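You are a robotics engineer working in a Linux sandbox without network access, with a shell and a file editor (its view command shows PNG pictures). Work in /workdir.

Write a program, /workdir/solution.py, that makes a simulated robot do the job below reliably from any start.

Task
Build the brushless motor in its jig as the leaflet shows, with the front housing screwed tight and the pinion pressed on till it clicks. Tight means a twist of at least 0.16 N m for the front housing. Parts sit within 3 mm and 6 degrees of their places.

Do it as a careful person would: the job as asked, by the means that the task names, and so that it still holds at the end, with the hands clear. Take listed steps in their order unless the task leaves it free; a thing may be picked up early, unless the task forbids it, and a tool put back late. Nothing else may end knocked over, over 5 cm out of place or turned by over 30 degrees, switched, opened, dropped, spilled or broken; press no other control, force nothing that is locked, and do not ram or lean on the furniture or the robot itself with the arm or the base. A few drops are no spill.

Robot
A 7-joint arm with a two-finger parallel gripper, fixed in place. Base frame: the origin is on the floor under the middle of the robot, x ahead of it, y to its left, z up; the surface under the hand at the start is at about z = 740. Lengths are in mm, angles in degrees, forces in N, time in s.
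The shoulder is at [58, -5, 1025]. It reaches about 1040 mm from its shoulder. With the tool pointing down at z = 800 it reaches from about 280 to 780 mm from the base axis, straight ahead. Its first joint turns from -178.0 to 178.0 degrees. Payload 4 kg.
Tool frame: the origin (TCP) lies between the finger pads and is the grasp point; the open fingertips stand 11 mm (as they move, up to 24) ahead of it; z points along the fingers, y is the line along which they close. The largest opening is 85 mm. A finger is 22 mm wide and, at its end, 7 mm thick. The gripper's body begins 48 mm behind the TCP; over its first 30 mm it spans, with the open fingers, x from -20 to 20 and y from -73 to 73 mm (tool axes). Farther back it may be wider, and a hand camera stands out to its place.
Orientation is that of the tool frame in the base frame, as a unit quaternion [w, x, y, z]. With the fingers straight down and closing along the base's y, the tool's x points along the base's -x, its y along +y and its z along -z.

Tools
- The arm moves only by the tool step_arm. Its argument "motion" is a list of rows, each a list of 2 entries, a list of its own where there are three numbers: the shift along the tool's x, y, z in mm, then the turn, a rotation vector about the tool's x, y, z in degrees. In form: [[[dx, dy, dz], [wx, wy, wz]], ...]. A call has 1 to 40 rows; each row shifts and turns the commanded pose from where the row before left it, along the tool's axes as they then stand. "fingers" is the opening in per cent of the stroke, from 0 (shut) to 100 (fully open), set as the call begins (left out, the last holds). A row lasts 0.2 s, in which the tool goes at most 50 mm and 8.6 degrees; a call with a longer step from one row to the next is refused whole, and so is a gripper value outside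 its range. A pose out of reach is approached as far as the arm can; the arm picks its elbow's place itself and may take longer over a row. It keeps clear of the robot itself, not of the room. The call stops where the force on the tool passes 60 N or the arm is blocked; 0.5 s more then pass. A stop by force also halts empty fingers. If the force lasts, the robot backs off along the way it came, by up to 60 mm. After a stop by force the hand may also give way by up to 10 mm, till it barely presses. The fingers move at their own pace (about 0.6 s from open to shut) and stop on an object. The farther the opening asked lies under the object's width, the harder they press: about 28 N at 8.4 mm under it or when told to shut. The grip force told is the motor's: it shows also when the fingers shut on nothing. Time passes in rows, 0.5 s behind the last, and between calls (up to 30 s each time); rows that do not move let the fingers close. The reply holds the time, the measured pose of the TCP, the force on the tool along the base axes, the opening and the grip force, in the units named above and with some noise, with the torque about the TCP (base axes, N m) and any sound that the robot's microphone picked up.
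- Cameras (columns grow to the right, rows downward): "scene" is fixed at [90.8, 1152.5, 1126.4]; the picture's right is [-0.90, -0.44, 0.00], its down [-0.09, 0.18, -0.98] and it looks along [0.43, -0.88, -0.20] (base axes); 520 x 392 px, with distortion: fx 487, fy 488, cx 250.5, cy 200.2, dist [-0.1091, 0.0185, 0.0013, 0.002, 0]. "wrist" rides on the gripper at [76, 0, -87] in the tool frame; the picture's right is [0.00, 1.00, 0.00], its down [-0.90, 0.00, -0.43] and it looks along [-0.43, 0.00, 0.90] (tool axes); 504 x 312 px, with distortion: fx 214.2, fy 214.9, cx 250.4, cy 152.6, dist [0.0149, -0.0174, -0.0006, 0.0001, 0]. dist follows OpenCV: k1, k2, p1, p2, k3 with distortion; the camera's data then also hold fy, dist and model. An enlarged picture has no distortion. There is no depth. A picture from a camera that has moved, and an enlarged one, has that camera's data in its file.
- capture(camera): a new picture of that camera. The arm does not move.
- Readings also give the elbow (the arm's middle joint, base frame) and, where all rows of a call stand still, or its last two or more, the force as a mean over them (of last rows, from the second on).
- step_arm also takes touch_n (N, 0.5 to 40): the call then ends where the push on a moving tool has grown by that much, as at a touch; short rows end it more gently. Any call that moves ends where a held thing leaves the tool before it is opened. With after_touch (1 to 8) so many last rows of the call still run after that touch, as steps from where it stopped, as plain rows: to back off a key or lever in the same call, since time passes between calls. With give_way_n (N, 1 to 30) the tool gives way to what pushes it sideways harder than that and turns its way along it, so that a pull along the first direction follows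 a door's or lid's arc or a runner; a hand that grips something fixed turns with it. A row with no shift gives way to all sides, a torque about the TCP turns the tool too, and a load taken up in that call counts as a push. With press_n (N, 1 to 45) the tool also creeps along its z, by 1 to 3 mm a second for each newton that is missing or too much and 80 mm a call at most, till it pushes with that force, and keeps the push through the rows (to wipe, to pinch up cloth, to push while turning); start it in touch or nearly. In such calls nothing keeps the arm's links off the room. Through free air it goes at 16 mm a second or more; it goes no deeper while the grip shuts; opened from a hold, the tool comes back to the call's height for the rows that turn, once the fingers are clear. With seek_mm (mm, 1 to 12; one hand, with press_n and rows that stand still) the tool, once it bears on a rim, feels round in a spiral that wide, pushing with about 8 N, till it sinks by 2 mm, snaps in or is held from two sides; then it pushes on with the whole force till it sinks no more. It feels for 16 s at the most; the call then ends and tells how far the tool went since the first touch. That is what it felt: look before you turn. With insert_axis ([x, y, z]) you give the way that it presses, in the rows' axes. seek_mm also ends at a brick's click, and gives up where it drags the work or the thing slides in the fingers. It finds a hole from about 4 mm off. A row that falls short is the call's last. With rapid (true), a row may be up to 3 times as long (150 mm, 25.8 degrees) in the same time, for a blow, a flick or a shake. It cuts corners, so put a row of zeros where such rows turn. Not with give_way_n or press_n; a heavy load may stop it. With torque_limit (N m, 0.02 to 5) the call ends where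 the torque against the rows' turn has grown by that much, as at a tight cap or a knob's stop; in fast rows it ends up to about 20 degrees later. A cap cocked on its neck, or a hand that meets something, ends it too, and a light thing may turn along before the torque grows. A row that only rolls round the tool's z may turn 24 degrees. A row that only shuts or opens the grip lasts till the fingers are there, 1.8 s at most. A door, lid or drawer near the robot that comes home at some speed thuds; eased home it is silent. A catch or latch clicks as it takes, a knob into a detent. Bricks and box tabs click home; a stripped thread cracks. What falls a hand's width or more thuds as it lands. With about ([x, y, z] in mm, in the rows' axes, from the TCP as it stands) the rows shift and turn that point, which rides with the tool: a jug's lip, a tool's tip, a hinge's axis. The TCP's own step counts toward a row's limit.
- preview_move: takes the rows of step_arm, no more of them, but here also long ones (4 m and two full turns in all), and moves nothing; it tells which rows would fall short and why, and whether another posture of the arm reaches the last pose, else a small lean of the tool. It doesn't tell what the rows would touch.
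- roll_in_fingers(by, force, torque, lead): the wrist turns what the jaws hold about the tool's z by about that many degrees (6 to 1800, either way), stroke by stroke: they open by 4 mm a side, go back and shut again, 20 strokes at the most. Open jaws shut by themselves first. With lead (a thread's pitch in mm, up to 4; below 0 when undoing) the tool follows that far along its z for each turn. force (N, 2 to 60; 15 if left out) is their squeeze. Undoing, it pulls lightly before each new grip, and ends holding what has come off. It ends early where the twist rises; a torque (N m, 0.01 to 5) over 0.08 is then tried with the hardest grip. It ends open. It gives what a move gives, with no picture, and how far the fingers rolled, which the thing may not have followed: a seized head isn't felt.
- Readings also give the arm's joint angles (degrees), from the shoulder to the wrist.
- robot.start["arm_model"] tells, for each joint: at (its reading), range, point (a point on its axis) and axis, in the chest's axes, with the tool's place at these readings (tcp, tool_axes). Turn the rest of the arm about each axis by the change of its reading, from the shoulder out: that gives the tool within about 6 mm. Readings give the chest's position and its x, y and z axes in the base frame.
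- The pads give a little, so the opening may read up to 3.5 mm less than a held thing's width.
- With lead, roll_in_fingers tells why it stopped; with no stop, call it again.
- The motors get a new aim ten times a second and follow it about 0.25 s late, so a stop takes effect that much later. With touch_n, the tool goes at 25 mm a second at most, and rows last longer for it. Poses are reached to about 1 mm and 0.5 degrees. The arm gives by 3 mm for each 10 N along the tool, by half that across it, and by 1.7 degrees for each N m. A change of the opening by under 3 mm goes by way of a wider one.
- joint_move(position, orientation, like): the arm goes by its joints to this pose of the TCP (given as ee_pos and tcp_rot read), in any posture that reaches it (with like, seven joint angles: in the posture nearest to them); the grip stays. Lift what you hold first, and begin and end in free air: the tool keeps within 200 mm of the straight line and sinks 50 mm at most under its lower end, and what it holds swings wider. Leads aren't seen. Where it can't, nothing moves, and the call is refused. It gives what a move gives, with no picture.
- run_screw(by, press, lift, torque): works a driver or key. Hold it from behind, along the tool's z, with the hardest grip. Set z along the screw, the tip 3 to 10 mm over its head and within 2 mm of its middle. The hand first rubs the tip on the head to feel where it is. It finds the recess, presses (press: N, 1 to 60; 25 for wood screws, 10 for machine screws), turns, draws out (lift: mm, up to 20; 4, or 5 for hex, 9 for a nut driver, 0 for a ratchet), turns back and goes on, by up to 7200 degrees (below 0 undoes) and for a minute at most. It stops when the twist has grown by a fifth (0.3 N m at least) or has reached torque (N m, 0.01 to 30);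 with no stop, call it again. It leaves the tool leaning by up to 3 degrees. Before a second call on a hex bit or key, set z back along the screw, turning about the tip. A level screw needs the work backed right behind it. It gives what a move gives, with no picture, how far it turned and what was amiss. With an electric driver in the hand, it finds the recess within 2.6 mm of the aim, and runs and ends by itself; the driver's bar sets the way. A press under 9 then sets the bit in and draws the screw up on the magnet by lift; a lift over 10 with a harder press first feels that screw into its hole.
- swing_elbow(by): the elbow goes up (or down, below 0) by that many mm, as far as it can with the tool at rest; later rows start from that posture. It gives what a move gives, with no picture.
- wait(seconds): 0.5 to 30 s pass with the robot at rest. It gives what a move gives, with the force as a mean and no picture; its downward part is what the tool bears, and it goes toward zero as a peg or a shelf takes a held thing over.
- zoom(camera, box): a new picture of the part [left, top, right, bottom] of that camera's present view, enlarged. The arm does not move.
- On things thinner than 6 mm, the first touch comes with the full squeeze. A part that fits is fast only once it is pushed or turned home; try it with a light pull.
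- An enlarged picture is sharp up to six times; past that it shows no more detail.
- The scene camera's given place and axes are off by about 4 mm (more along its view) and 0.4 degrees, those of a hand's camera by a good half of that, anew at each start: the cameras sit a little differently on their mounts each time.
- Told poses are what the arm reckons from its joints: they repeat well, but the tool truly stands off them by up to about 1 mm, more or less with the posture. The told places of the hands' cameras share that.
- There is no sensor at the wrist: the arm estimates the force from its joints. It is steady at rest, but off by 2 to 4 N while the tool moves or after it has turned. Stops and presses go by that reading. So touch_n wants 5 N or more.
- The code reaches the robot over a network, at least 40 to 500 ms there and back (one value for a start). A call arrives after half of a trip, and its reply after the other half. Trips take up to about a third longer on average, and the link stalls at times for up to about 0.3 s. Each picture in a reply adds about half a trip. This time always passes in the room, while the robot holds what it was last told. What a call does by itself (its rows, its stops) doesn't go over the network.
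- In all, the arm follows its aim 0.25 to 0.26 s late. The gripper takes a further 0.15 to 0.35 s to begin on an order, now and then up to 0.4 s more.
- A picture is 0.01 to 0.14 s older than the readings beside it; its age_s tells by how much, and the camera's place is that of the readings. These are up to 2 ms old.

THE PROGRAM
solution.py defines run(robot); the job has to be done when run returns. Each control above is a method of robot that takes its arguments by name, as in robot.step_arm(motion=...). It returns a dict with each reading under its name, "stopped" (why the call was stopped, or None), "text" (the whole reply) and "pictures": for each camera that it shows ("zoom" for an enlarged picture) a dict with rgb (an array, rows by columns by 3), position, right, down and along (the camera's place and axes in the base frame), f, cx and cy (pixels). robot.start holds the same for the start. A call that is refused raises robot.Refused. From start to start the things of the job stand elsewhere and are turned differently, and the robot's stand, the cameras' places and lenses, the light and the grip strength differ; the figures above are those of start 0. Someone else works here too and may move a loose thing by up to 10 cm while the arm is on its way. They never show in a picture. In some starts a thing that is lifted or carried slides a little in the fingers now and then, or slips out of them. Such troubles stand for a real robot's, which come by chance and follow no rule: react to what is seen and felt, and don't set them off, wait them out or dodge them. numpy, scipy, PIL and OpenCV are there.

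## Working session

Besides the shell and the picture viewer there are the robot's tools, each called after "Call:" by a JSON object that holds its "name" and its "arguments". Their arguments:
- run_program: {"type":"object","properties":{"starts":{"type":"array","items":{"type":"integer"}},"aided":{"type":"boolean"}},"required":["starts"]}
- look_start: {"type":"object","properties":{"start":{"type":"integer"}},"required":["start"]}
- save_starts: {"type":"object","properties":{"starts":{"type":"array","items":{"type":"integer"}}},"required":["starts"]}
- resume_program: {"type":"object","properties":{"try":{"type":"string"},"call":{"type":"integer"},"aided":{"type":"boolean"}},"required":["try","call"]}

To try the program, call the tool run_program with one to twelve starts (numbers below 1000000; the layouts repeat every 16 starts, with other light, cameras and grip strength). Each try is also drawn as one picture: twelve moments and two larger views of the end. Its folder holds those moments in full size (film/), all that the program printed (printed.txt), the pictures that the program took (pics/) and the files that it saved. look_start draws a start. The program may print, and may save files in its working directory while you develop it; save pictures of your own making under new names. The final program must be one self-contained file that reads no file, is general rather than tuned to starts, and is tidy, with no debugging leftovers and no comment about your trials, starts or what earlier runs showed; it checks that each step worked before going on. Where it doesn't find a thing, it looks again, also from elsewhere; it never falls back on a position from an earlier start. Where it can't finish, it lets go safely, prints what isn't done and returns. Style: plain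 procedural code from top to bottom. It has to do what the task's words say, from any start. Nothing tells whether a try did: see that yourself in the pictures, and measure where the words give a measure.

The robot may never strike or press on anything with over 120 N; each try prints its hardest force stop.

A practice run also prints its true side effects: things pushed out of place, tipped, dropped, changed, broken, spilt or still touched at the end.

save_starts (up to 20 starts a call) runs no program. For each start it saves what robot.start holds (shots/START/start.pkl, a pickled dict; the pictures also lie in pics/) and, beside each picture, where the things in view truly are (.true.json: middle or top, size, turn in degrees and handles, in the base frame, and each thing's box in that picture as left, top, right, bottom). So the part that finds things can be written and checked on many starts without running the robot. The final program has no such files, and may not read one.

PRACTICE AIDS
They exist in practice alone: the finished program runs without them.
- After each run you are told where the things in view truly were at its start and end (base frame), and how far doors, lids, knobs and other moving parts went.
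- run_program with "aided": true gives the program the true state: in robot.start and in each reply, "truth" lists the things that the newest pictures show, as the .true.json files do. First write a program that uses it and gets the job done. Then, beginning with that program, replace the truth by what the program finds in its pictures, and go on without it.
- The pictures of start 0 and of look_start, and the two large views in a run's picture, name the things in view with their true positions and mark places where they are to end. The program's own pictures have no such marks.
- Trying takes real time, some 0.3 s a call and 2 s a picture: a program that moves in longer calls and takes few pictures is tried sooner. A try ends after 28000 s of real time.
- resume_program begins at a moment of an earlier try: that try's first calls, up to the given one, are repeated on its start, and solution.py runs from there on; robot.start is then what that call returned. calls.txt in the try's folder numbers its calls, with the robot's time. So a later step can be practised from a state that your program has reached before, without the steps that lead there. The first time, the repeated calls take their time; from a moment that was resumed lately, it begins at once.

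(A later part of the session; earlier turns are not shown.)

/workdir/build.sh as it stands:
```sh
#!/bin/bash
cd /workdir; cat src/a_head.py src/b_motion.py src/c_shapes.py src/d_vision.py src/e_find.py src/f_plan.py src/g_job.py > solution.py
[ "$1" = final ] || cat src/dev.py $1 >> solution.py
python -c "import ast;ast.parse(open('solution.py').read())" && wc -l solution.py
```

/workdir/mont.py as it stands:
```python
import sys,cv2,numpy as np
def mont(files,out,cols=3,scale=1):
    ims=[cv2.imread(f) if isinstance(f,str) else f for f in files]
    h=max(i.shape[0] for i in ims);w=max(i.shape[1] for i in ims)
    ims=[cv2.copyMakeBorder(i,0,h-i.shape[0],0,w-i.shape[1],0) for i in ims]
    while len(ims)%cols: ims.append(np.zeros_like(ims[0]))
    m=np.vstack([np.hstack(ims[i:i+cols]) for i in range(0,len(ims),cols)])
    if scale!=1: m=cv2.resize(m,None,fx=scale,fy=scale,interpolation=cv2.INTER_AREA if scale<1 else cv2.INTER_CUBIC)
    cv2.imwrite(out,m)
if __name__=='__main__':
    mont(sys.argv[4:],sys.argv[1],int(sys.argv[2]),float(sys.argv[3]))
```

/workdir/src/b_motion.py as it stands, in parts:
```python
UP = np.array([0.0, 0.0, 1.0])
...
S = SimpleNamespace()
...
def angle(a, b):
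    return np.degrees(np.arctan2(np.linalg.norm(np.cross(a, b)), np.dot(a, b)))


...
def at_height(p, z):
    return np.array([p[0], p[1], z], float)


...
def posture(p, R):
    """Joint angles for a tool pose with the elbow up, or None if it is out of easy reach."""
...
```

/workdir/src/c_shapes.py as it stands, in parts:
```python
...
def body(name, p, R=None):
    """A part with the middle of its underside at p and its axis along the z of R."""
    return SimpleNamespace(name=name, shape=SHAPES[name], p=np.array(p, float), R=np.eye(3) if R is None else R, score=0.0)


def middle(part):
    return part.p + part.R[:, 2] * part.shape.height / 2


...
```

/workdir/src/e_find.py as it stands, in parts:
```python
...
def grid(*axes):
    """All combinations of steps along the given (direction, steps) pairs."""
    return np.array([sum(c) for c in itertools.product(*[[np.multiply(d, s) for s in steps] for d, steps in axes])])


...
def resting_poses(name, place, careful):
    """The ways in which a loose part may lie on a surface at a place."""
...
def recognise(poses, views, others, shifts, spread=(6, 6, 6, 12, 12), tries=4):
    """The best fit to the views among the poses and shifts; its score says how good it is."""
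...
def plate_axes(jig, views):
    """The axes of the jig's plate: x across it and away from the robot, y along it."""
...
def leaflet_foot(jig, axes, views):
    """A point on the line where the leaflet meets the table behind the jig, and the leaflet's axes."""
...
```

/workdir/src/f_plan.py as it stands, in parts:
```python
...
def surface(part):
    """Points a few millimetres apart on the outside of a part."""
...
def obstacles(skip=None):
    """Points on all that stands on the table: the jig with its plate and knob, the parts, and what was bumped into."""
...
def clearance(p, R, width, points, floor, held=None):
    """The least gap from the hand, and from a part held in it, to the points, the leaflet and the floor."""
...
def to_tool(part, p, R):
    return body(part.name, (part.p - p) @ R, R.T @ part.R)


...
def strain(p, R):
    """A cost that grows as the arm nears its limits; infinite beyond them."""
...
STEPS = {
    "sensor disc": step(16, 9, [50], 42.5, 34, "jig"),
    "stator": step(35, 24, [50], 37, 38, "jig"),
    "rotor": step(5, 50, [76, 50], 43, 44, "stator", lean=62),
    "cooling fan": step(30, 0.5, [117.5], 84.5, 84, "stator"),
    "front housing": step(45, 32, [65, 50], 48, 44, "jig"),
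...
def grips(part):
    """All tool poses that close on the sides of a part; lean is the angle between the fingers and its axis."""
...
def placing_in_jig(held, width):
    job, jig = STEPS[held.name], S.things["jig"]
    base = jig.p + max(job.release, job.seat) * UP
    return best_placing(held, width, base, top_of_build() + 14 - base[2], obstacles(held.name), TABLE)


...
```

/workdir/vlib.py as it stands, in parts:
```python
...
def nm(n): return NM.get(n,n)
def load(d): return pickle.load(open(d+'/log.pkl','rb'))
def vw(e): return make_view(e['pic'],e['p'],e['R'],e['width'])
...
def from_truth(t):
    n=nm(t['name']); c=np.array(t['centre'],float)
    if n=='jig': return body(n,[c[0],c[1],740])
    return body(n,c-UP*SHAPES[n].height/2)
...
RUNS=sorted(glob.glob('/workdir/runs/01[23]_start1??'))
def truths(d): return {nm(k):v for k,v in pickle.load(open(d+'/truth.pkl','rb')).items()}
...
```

```bash
cd /workdir && cat vlib.py && cat /tmp/t8.py && ls runs | tail -30 && grep -rh -i "heard" runs/*/printed.txt | sort | uniq -c | sort -rn | head
```

```text
import pickle,glob,sys,time
sys.path.insert(0,'/workdir')
from mont import mont
for f in ['a_head','b_motion','c_shapes','d_vision']+[x for x in ['e_find','f_plan','g_job'] if glob.glob('/workdir/src/'+x+'.py')]:
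    exec(compile(open('/workdir/src/'+f+'.py').read(),f+'.py','exec'))
S.mount=np.zeros(6); S.shoulder=np.array([60.,0,1025]); S.table=740.
NM={'motor jig':'jig','brass pinion':'pinion'}
def nm(n): return NM.get(n,n)
def load(d): return pickle.load(open(d+'/log.pkl','rb'))
def vw(e): return make_view(e['pic'],e['p'],e['R'],e['width'])
def tr(e,n):
    for t in e['truth'] or []:
        if nm(t['name'])==n: return t
def from_truth(t):
    n=nm(t['name']); c=np.array(t['centre'],float)
    if n=='jig': return body(n,[c[0],c[1],740])
    return body(n,c-UP*SHAPES[n].height/2)
def draw(view,parts,others=(),k=2,details=True):
    im=cv2.resize(view.rgb[:,:,::-1].clip(0,255).astype(np.uint8),None,fx=k,fy=k,interpolation=cv2.INTER_CUBIC)
    for p in parts:
        P,N,_=contour(p,view,[o for o in list(others)+list(parts) if o is not p],details)
        if not len(P): continue
        px,cl=nearest_edges(view,P,N,max(1.6,0.6/pixel_size(view,middle(p))))
        for u,n,c in zip(project(view,P),N,cl):
            t=np.array([n[1],-n[0]])*1.5
            a,b=((u+0.5)*k-0.5-t*k)*16,((u+0.5)*k-0.5+t*k)*16
            cv2.line(im,tuple(a.astype(int).tolist()),tuple(b.astype(int).tolist()),(0,255,0) if c>0.4 else (255,0,255),1,cv2.LINE_AA,4)
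    return im
RUNS=sorted(glob.glob('/workdir/runs/01[23]_start1??'))
def truths(d): return {nm(k):v for k,v in pickle.load(open(d+'/truth.pkl','rb')).items()}
def behind(T,p):
    j=T['jig']; return (np.array(p)-j['centre'])@heading(j['yaw']+90)
exec(open('/workdir/vlib.py').read())
k=int(sys.argv[1])
for d in RUNS[k::2]:
    L=load(d); T=truths(d); S.survey=[vw(e) for e in L if e['tag']=='survey'][1:]; t=time.time(); S.bumps=[]; S.reply={'joint angles':[0,0,0,0,0,0,-90]}; S.held=None
    jig=from_truth(T['jig']); S.jig_axes=plate_axes(jig,S.survey); S.leaflet=leaflet_foot(jig,S.jig_axes,S.survey); lf=T['motor leaflet']
    out=['yaw %.1f foot %.0f/%.0f %.1f'%(wrap(bearing(S.jig_axes[:,0])-T['jig']['yaw']-90),(S.leaflet[0]-jig.p)@S.jig_axes[:,0],(S.leaflet[0]-lf['centre'])@heading(lf['yaw']+90),wrap(bearing(S.leaflet[1][:,0])-lf['yaw']-90))]
    S.things={'jig':jig}; S.done=[]
    st=np.arange(-14,15,1.4); sh=grid(([1,0,0],st),([0,1,0],st),(UP,[-8,-4,0,4,9]))
    for n in STEPS:
        S.things[n]=from_truth(T[n])
        if T[n]['tilt']>1: S.things[n]=recognise(resting_poses(n,at_height(T[n]['centre'],748),True),[vw(e) for e in L if nm(e['tag'])==n],(),sh)
    for n in STEPS:
        g=plan_grasp(S.things[n]); s=n.split()[-1][:4]+(' NONE' if g is None else ' %d/%.0f r%.0f c%.0f%s'%(g.lean,angle(g.R[:,2],-UP),posture(g.p,g.R)[6],g.cost,'' if g.direct else ' RELOC'))
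        if g and not g.direct:
            h=to_tool(S.things[n],g.p,g.R); s+=' %s spots %d'%(tilt_when_set_down(h,g.width)[0],len(list(free_spots(n,g.p))))
        out.append(s); S.things[n]=body(n,jig.p+STEPS[n].seat*UP); S.done.append(n)
    print(d[-3:],' | '.join(out),'%.0fs'%(time.time()-t),flush=True)
002_start1
003_start1
005_start1
006_start1
007_start1
008_start1
009_start1
010_start1
011_start1
012_start100
012_start101
012_start102
012_start103
012_start104
012_start105
012_start106
012_start107
012_start108
012_start109
012_start110
012_start111
013_start112
013_start113
013_start114
013_start115
      1 down 358.6 [595.4, 170.9, 873.7] [-0.001, 0.809, -0.588, 0.002] F [1.1, -0.9, 2.0] M [0.04, 0.22, 0.08] w 20.0 28.8 [16, 43, -2, 76, 2, 61, -91] stopped in row 12: the force on the tool changed by as much as was asked; the commanded pose now lies on the row's line, as far along as the tool got ['heard: snap', "stopped in row 12: the force on the tool changed by as much as was asked; the commanded pose now lies on the row's line, as far along as the tool got"]
```

```bash
cd /workdir && cat > /tmp/t9.py <<'EOF'
exec(open('/workdir/vlib.py').read())
d=[r for r in RUNS if r.endswith('115')][0]
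L=load(d); T=truths(d); S.survey=[vw(e) for e in L if e['tag']=='survey'][1:]; t=time.time(); S.bumps=[]; S.reply={'joint angles':[0,0,0,0,0,0,-90]}; S.held=None
jig=from_truth(T['jig']); S.jig_axes=plate_axes(jig,S.survey); S.leaflet=leaflet_foot(jig,S.jig_axes,S.survey)
S.things={'jig':jig}; S.done=[]
st=np.arange(-14,15,1.4); sh=grid(([1,0,0],st),([0,1,0],st),(UP,[-8,-4,0,4,9]))
for n in STEPS:
    S.things[n]=from_truth(T[n]); print(n,T[n]['centre'],T[n]['tilt'])
print(jig.p)
n='rotor'
S.things[n]=recognise(resting_poses(n,at_height(T[n]['centre'],748),True),[vw(e) for e in L if nm(e['tag'])==n],(),sh)
for m in ['sensor disc','stator']:
    S.things[m]=body(m,jig.p+STEPS[m].seat*UP); S.done.append(m)
part=S.things[n]; print(middle(part),part.R[:,2],part.score)
own=surface(part); others=obstacles(n)
for g in grips(part):
    held=to_tool(part,g.p,g.R)
    way=[g.p-b*g.R[:,2] for b in (0,20,45)]
    print(g.lean,g.p.round(1),round(angle(g.R[:,2],-UP)),strain(g.p,g.R),None if posture(g.p,g.R) is None else posture(g.p,g.R).round(), placing_in_jig(held,g.width)[0], [round(min(clearance(p,g.R,o,own,-np.inf) for p in way),1) for o in (21,13)], [round(min(clearance(p,g.R,o,others,-np.inf) for p in way),1) for o in (21,13)])
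EOF
OMP_NUM_THREADS=1 python /tmp/t9.py; rm -f pics/a.png; ls runs/013_start115 runs/013_start115/film
```

```text
sensor disc [633.0, 367.0, 756.0] 0
stator [431.0, 241.0, 762.0] 0
rotor [444.0, -139.0, 750.0] 90
cooling fan [552.0, -217.0, 761.0] 0
front housing [628.0, -126.0, 776.0] 0
heat sink [554.0, 237.0, 761.0] 0
pinion [619.0, -187.0, 756.0] 0
[595.  70. 740.]
[ 443.98777312 -140.89243409  752.67056409] [-0.98845161 -0.15137259 -0.00705353] 0.5404163479461425
-38 [ 397.8 -148.   767.5] 52 inf None 0.5287991484693236 [np.float64(8.0), np.float64(4.0)] [np.float64(15.1), np.float64(15.1)]
-46 [ 400.8 -147.5  768.9] 44 inf None 0.698170909894418 [np.float64(8.0), np.float64(4.0)] [np.float64(30.1), np.float64(30.1)]
-54 [ 404.  -147.   769.9] 36 inf None 0.7675047168361611 [np.float64(8.0), np.float64(4.0)] [np.float64(44.5), np.float64(44.5)]
-62 [ 407.4 -146.5  770.4] 28 inf [ -40.   38.    0.  141. -130.   28.  179.] 0.8121713567185139 [np.float64(8.0), np.float64(4.0)] [np.float64(54.1), np.float64(54.1)]
-75 [ 413.2 -145.6  770.1] 15 inf [-30.  34.   0. 131. -77.  10. 114.] 5.116124480351318 [np.float64(8.0), np.float64(4.0)] [np.float64(62.1), np.float64(62.1)]
-90 [ 419.8 -144.6  768.1] 0 2.561431856065539 [-22.  37.   0. 118.  -0.  25.  31.] inf [np.float64(8.0), np.float64(4.0)] [np.float64(67.0), np.float64(67.0)]
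-105 [ 468.8 -137.1  770.1] 15 0 [-14.  46.   0.  95.   7.  52.  18.] inf [np.float64(0.9), np.float64(-3.1)] [np.float64(53.9), np.float64(53.9)]
-118 [ 473.5 -136.4  770.5] 28 0 [-12.  55.   0.  80.  10.  71.  15.] inf [np.float64(0.9), np.float64(-3.1)] [np.float64(1.7), np.float64(1.7)]
-126 [ 476.6 -135.9  770. ] 36 0 [-10.  61.   0.  70.  11.  83.  14.] inf [np.float64(0.9), np.float64(-3.1)] [np.float64(-12.8), np.float64(-12.8)]
-134 [ 479.7 -135.4  769.1] 44 0 [-9. 68.  0. 60. 12. 95. 14.] inf [np.float64(0.9), np.float64(-3.1)] [np.float64(-18.0), np.float64(-18.0)]
-142 [ 482.9 -134.9  767.7] 52 3.3063158858237074 [ -8.  75.   0.  48.  14. 107.  15.] inf [np.float64(-11.3), np.float64(-11.3)] [np.float64(-17.9), np.float64(-17.9)]
-150 [ 486.2 -134.4  765.8] 60 inf [ -8.  84.   0.  34.  16. 120.  17.] inf [np.float64(-30.0), np.float64(-30.0)] [np.float64(-30.0), np.float64(-30.0)]
38 [ 397.8 -148.   767.5] 52 inf None 0.5287991484693236 [np.float64(-13.2), np.float64(-13.2)] [np.float64(-13.2), np.float64(-13.2)]
46 [ 400.8 -147.5  768.9] 44 inf None 0.698170909894418 [np.float64(5.7), np.float64(4.0)] [np.float64(5.7), np.float64(5.7)]
54 [ 404.  -147.   769.9] 36 inf None 1.0300754693785772 [np.float64(8.0), np.float64(4.0)] [np.float64(24.4), np.float64(24.4)]
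62 [ 407.4 -146.5  770.4] 28 inf [ -40.   38.    0.  141. -130.   28.   -1.] 1.7447417074962082 [np.float64(8.0), np.float64(4.0)] [np.float64(42.5), np.float64(42.5)]
75 [ 413.2 -145.6  770.1] 15 inf [-30.  34.   0. 131. -77.  10. -66.] 2.455240649394245 [np.float64(8.0), np.float64(4.0)] [np.float64(62.1), np.float64(62.1)]
90 [ 419.8 -144.6  768.1] 0 6.00884026347903 [ -22.   37.    0.  118.   -0.   25. -149.] 11.271396930612944 [np.float64(8.0), np.float64(4.0)] [np.float64(67.0), np.float64(67.0)]
105 [ 468.8 -137.1  770.1] 15 6.726228378048688 [ -14.   46.    0.   95.    7.   52. -162.] inf [np.float64(0.9), np.float64(-3.1)] [np.float64(53.9), np.float64(53.9)]
118 [ 473.5 -136.4  770.5] 28 7.482211850078357 [ -12.   55.    0.   80.   10.   71. -165.] inf [np.float64(0.9), np.float64(-3.1)] [np.float64(41.8), np.float64(41.8)]
126 [ 476.6 -135.9  770. ] 36 7.6689477969206905 [ -10.   61.    0.   70.   11.   83. -166.] inf [np.float64(0.9), np.float64(-3.1)] [np.float64(34.1), np.float64(34.1)]
134 [ 479.7 -135.4  769.1] 44 7.689437277054907 [  -9.   68.    0.   60.   12.   95. -166.] inf [np.float64(0.9), np.float64(-3.1)] [np.float64(5.5), np.float64(5.5)]
142 [ 482.9 -134.9  767.7] 52 10.830191832319443 [  -8.   75.    0.   48.   14.  107. -165.] inf [np.float64(0.9), np.float64(-3.1)] [np.float64(-13.2), np.float64(-13.2)]
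150 [ 486.2 -134.4  765.8] 60 inf [  -8.   84.    0.   34.   16.  120. -163.] inf [np.float64(0.9), np.float64(-3.1)] [np.float64(-16.0), np.float64(-16.0)]
runs/013_start115:
calls.txt
film
film.png
log.pkl
pics
printed.txt
solution.py
truth.pkl

runs/013_start115/film:
00_0s.png
01_6s.png
02_11s.png
03_23s.png
04_29s.png
05_35s.png
06_40s.png
07_48s.png
08_55s.png
09_68s.png
10_75s.png
11_78s.png
```

```bash
cd /workdir && cat > /tmp/t10.py <<'EOF'
exec(open('/workdir/vlib.py').read())
d=[r for r in RUNS if r.endswith('115')][0]
L=load(d); T=truths(d)
for k,v in T.items(): print(k,{a:b for a,b in v.items() if a not in('box','boxes')})
ims=[e['pic']['rgb'][:,:,::-1] for e in L if nm(e['tag'])=='rotor']+[e['pic']['rgb'][:,:,::-1] for e in L if e['tag']=='survey'][1:5]
print([i.shape for i in ims])
ims=[cv2.resize(i,(640,396)) for i in ims]
cv2.imwrite('pics/a.png',np.vstack([np.hstack(ims[0:2]),np.hstack(ims[2:4]),np.hstack(ims[4:6])]))
EOF
python /tmp/t10.py
```

```text
sensor disc {'name': 'sensor disc', 'centre': [633.0, 367.0, 756.0], 'size': [35.0, 35.0, 16.0], 'yaw': -112.0, 'tilt': 0, 'foot_top_z': [748.0, 764.0]}
stator {'name': 'stator', 'centre': [431.0, 241.0, 762.0], 'size': [35.0, 35.0, 44.0], 'yaw': 73.0, 'tilt': 0, 'foot_top_z': [740.0, 784.0]}
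rotor {'name': 'rotor', 'centre': [444.0, -139.0, 750.0], 'size': [20.0, 20.0, 74.0], 'yaw': 99.0, 'tilt': 90, 'foot_top_z': [738.0, 761.0]}
cooling fan {'name': 'cooling fan', 'centre': [552.0, -217.0, 761.0], 'size': [30.0, 29.0, 9.0], 'yaw': -79.0, 'tilt': 0, 'foot_top_z': [757.0, 766.0]}
heat sink {'name': 'heat sink', 'centre': [554.0, 237.0, 761.0], 'size': [58.0, 58.0, 26.0], 'yaw': -73.0, 'tilt': 0, 'foot_top_z': [748.0, 774.0]}
front housing {'name': 'front housing', 'centre': [628.0, -126.0, 776.0], 'size': [45.0, 45.0, 56.0], 'yaw': -79.0, 'tilt': 0, 'foot_top_z': [748.0, 804.0]}
pinion {'name': 'brass pinion', 'centre': [619.0, -187.0, 756.0], 'size': [20.0, 20.0, 16.0], 'yaw': 161.0, 'tilt': 0, 'foot_top_z': [748.0, 764.0]}
rotor board {'name': 'rotor board', 'centre': [593.0, -168.0, 751.0], 'size': [180.0, 180.0, 23.0], 'yaw': -79.0, 'tilt': 0, 'foot_top_z': [740.0, 763.0]}
jig {'name': 'motor jig', 'centre': [595.0, 70.0, 765.0], 'size': [140.0, 100.0, 51.0], 'yaw': -90.0, 'tilt': 0, 'foot_top_z': [740.0, 791.0]}
towel tray {'name': 'towel tray', 'centre': [325.0, -745.0, 755.0], 'size': [220.0, 200.0, 30.0], 'yaw': -90.0, 'tilt': 0, 'foot_top_z': [740.0, 770.0]}
motor leaflet {'name': 'motor leaflet', 'centre': [850.0, 72.0, 873.0], 'size': [420.0, 193.0, 265.0], 'yaw': -88.0, 'tilt': 0, 'foot_top_z': [740.0, 1005.0]}
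stator board {'name': 'stator board', 'centre': [595.0, 280.0, 744.0], 'size': [180.0, 180.0, 8.0], 'yaw': -90.0, 'tilt': 0, 'foot_top_z': [740.0, 748.0]}
[(313, 504, 3), (313, 504, 3), (313, 504, 3), (313, 504, 3), (313, 504, 3), (313, 504, 3)]
```

View /workdir/pics/a.png

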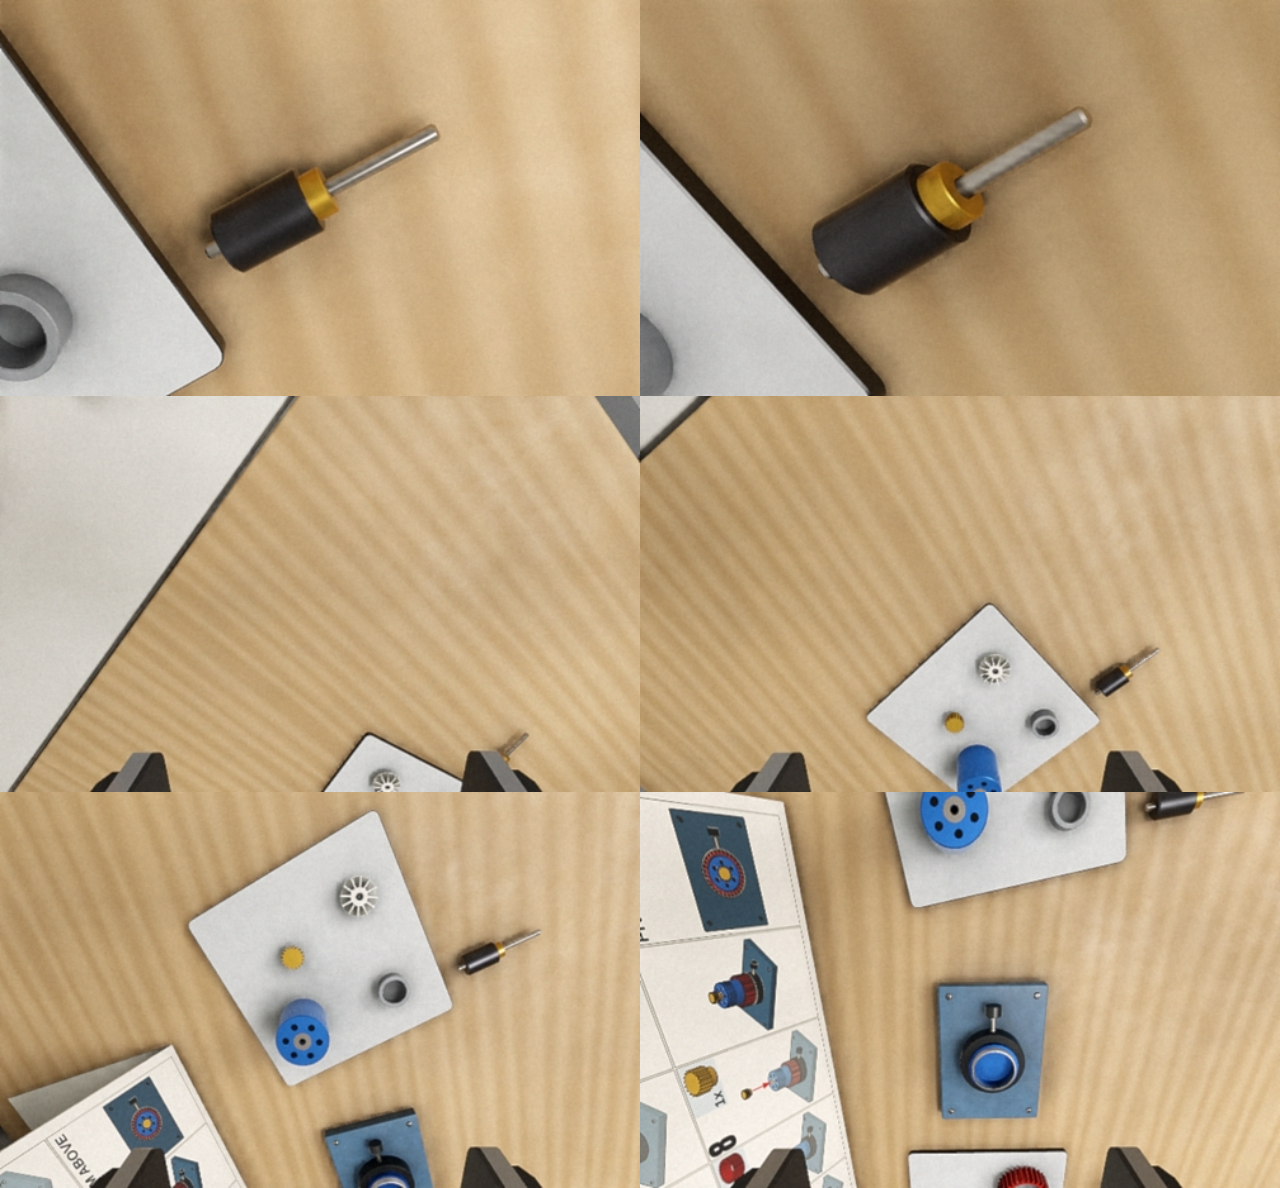

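```bash
cd /workdir && sed -i 's/"stator", lean=62)/"stator", lean=90)/' src/f_plan.py && ./build.sh
```

```text
1435 solution.py
```

Call:
{"name": "run_program", "arguments": {"starts": [0,1], "aided": true}}

```text
start 0: the program ran to its end; ended at 556 s after 317 calls; force stops 0; side effects: none; picture: runs/014_start0/film.png
truly, at the start (base frame, mm): sensor disc middle [802.0, 23.0, 748.0], turned 167.0 degrees; stator middle [608.0, 102.0, 762.0], turned 4.0 degrees; rotor middle [545.0, 179.0, 777.0], turned 105.0 degrees; cooling fan middle [626.0, -149.0, 761.0], turned -100.0 degrees; heat sink middle [610.0, 384.0, 761.0], turned 49.0 degrees; front housing middle [712.0, -103.0, 776.0], turned -96.0 degrees; brass pinion middle [699.0, -171.0, 756.0], turned -74.0 degrees; motor jig middle [695.0, 120.0, 765.0], turned -90.0 degrees; rotor board middle [682.0, -118.0, 751.0], turned -100.0 degrees; stator board middle [695.0, 330.0, 744.0], turned -90.0 degrees
truly, at the end (base frame, mm): heat sink middle [695.0, 121.0, 790.0], turned 24.0 degrees; front housing middle [695.0, 120.0, 812.0], turned -76.0 degrees; brass pinion middle [695.0, 120.0, 852.0], turned -48.0 degrees; motor jig middle [695.0, 120.0, 765.0], turned -90.0 degrees; rotor board middle [682.0, -118.0, 751.0], turned -100.0 degrees; stator board middle [695.0, 330.0, 744.0], turned -90.0 degrees
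the sensor disc is in place
the stator is in place
the rotor is in place
the cooling fan is in place
the front housing is in place
the heat sink is in place
the pinion is in place

start 1: the program ran to its end; ended at 667 s after 367 calls; force stops 1, the hardest at 71 N; side effects: mot jig was pushed out of place; picture: runs/014_start1/film.png
truly, at the start (base frame, mm): sensor disc middle [580.0, 360.0, 756.0], turned 16.0 degrees; stator middle [453.0, 334.0, 762.0], turned -130.0 degrees; rotor middle [499.0, 197.0, 777.0], turned -117.0 degrees; cooling fan middle [523.0, -55.0, 761.0], turned -90.0 degrees; heat sink middle [665.0, 396.0, 761.0], turned 78.0 degrees; front housing middle [606.0, 6.0, 776.0], turned -4.0 degrees; brass pinion middle [608.0, -63.0, 756.0], turned -90.0 degrees; rotor board middle [573.0, -15.0, 751.0], turned -90.0 degrees; motor jig middle [595.0, 170.0, 765.0], turned -90.0 degrees; motor leaflet middle [847.0, 153.0, 873.0], turned -95.0 degrees
truly, at the end (base frame, mm): rotor middle [579.0, 266.0, 826.0], turned -129.0 degrees; heat sink middle [665.0, 396.0, 761.0], turned 78.0 degrees; front housing middle [579.0, 267.0, 817.0], turned -1.0 degrees; brass pinion middle [608.0, -63.0, 756.0], turned -90.0 degrees; motor jig middle [579.0, 270.0, 770.0], turned -104.0 degrees; stator board middle [595.0, 380.0, 744.0], turned -90.0 degrees; rotor board middle [573.0, -15.0, 751.0], turned -90.0 degrees; motor leaflet middle [847.0, 153.0, 873.0], turned -95.0 degrees
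the sensor disc is in place
the stator is in place
the rotor is in place
the cooling fan is in place
the front housing slipped out of the fingers; looking again
the front housing slipped out of the fingers; looking again
the hand was stopped on its way; looking again
the front housing slipped out of the fingers; looking again
the hand was stopped on its way; looking again
the front housing slipped out of the fingers; looking again
the hand was stopped on its way; looking again
the hand was stopped on its way; looking again
the hand was stopped on its way; looking again
the hand was stopped on its way; looking again
the hand was stopped on its way; looking again
the front housing doesn't go into its place. Not done: front housing, heat sink, pinion
```

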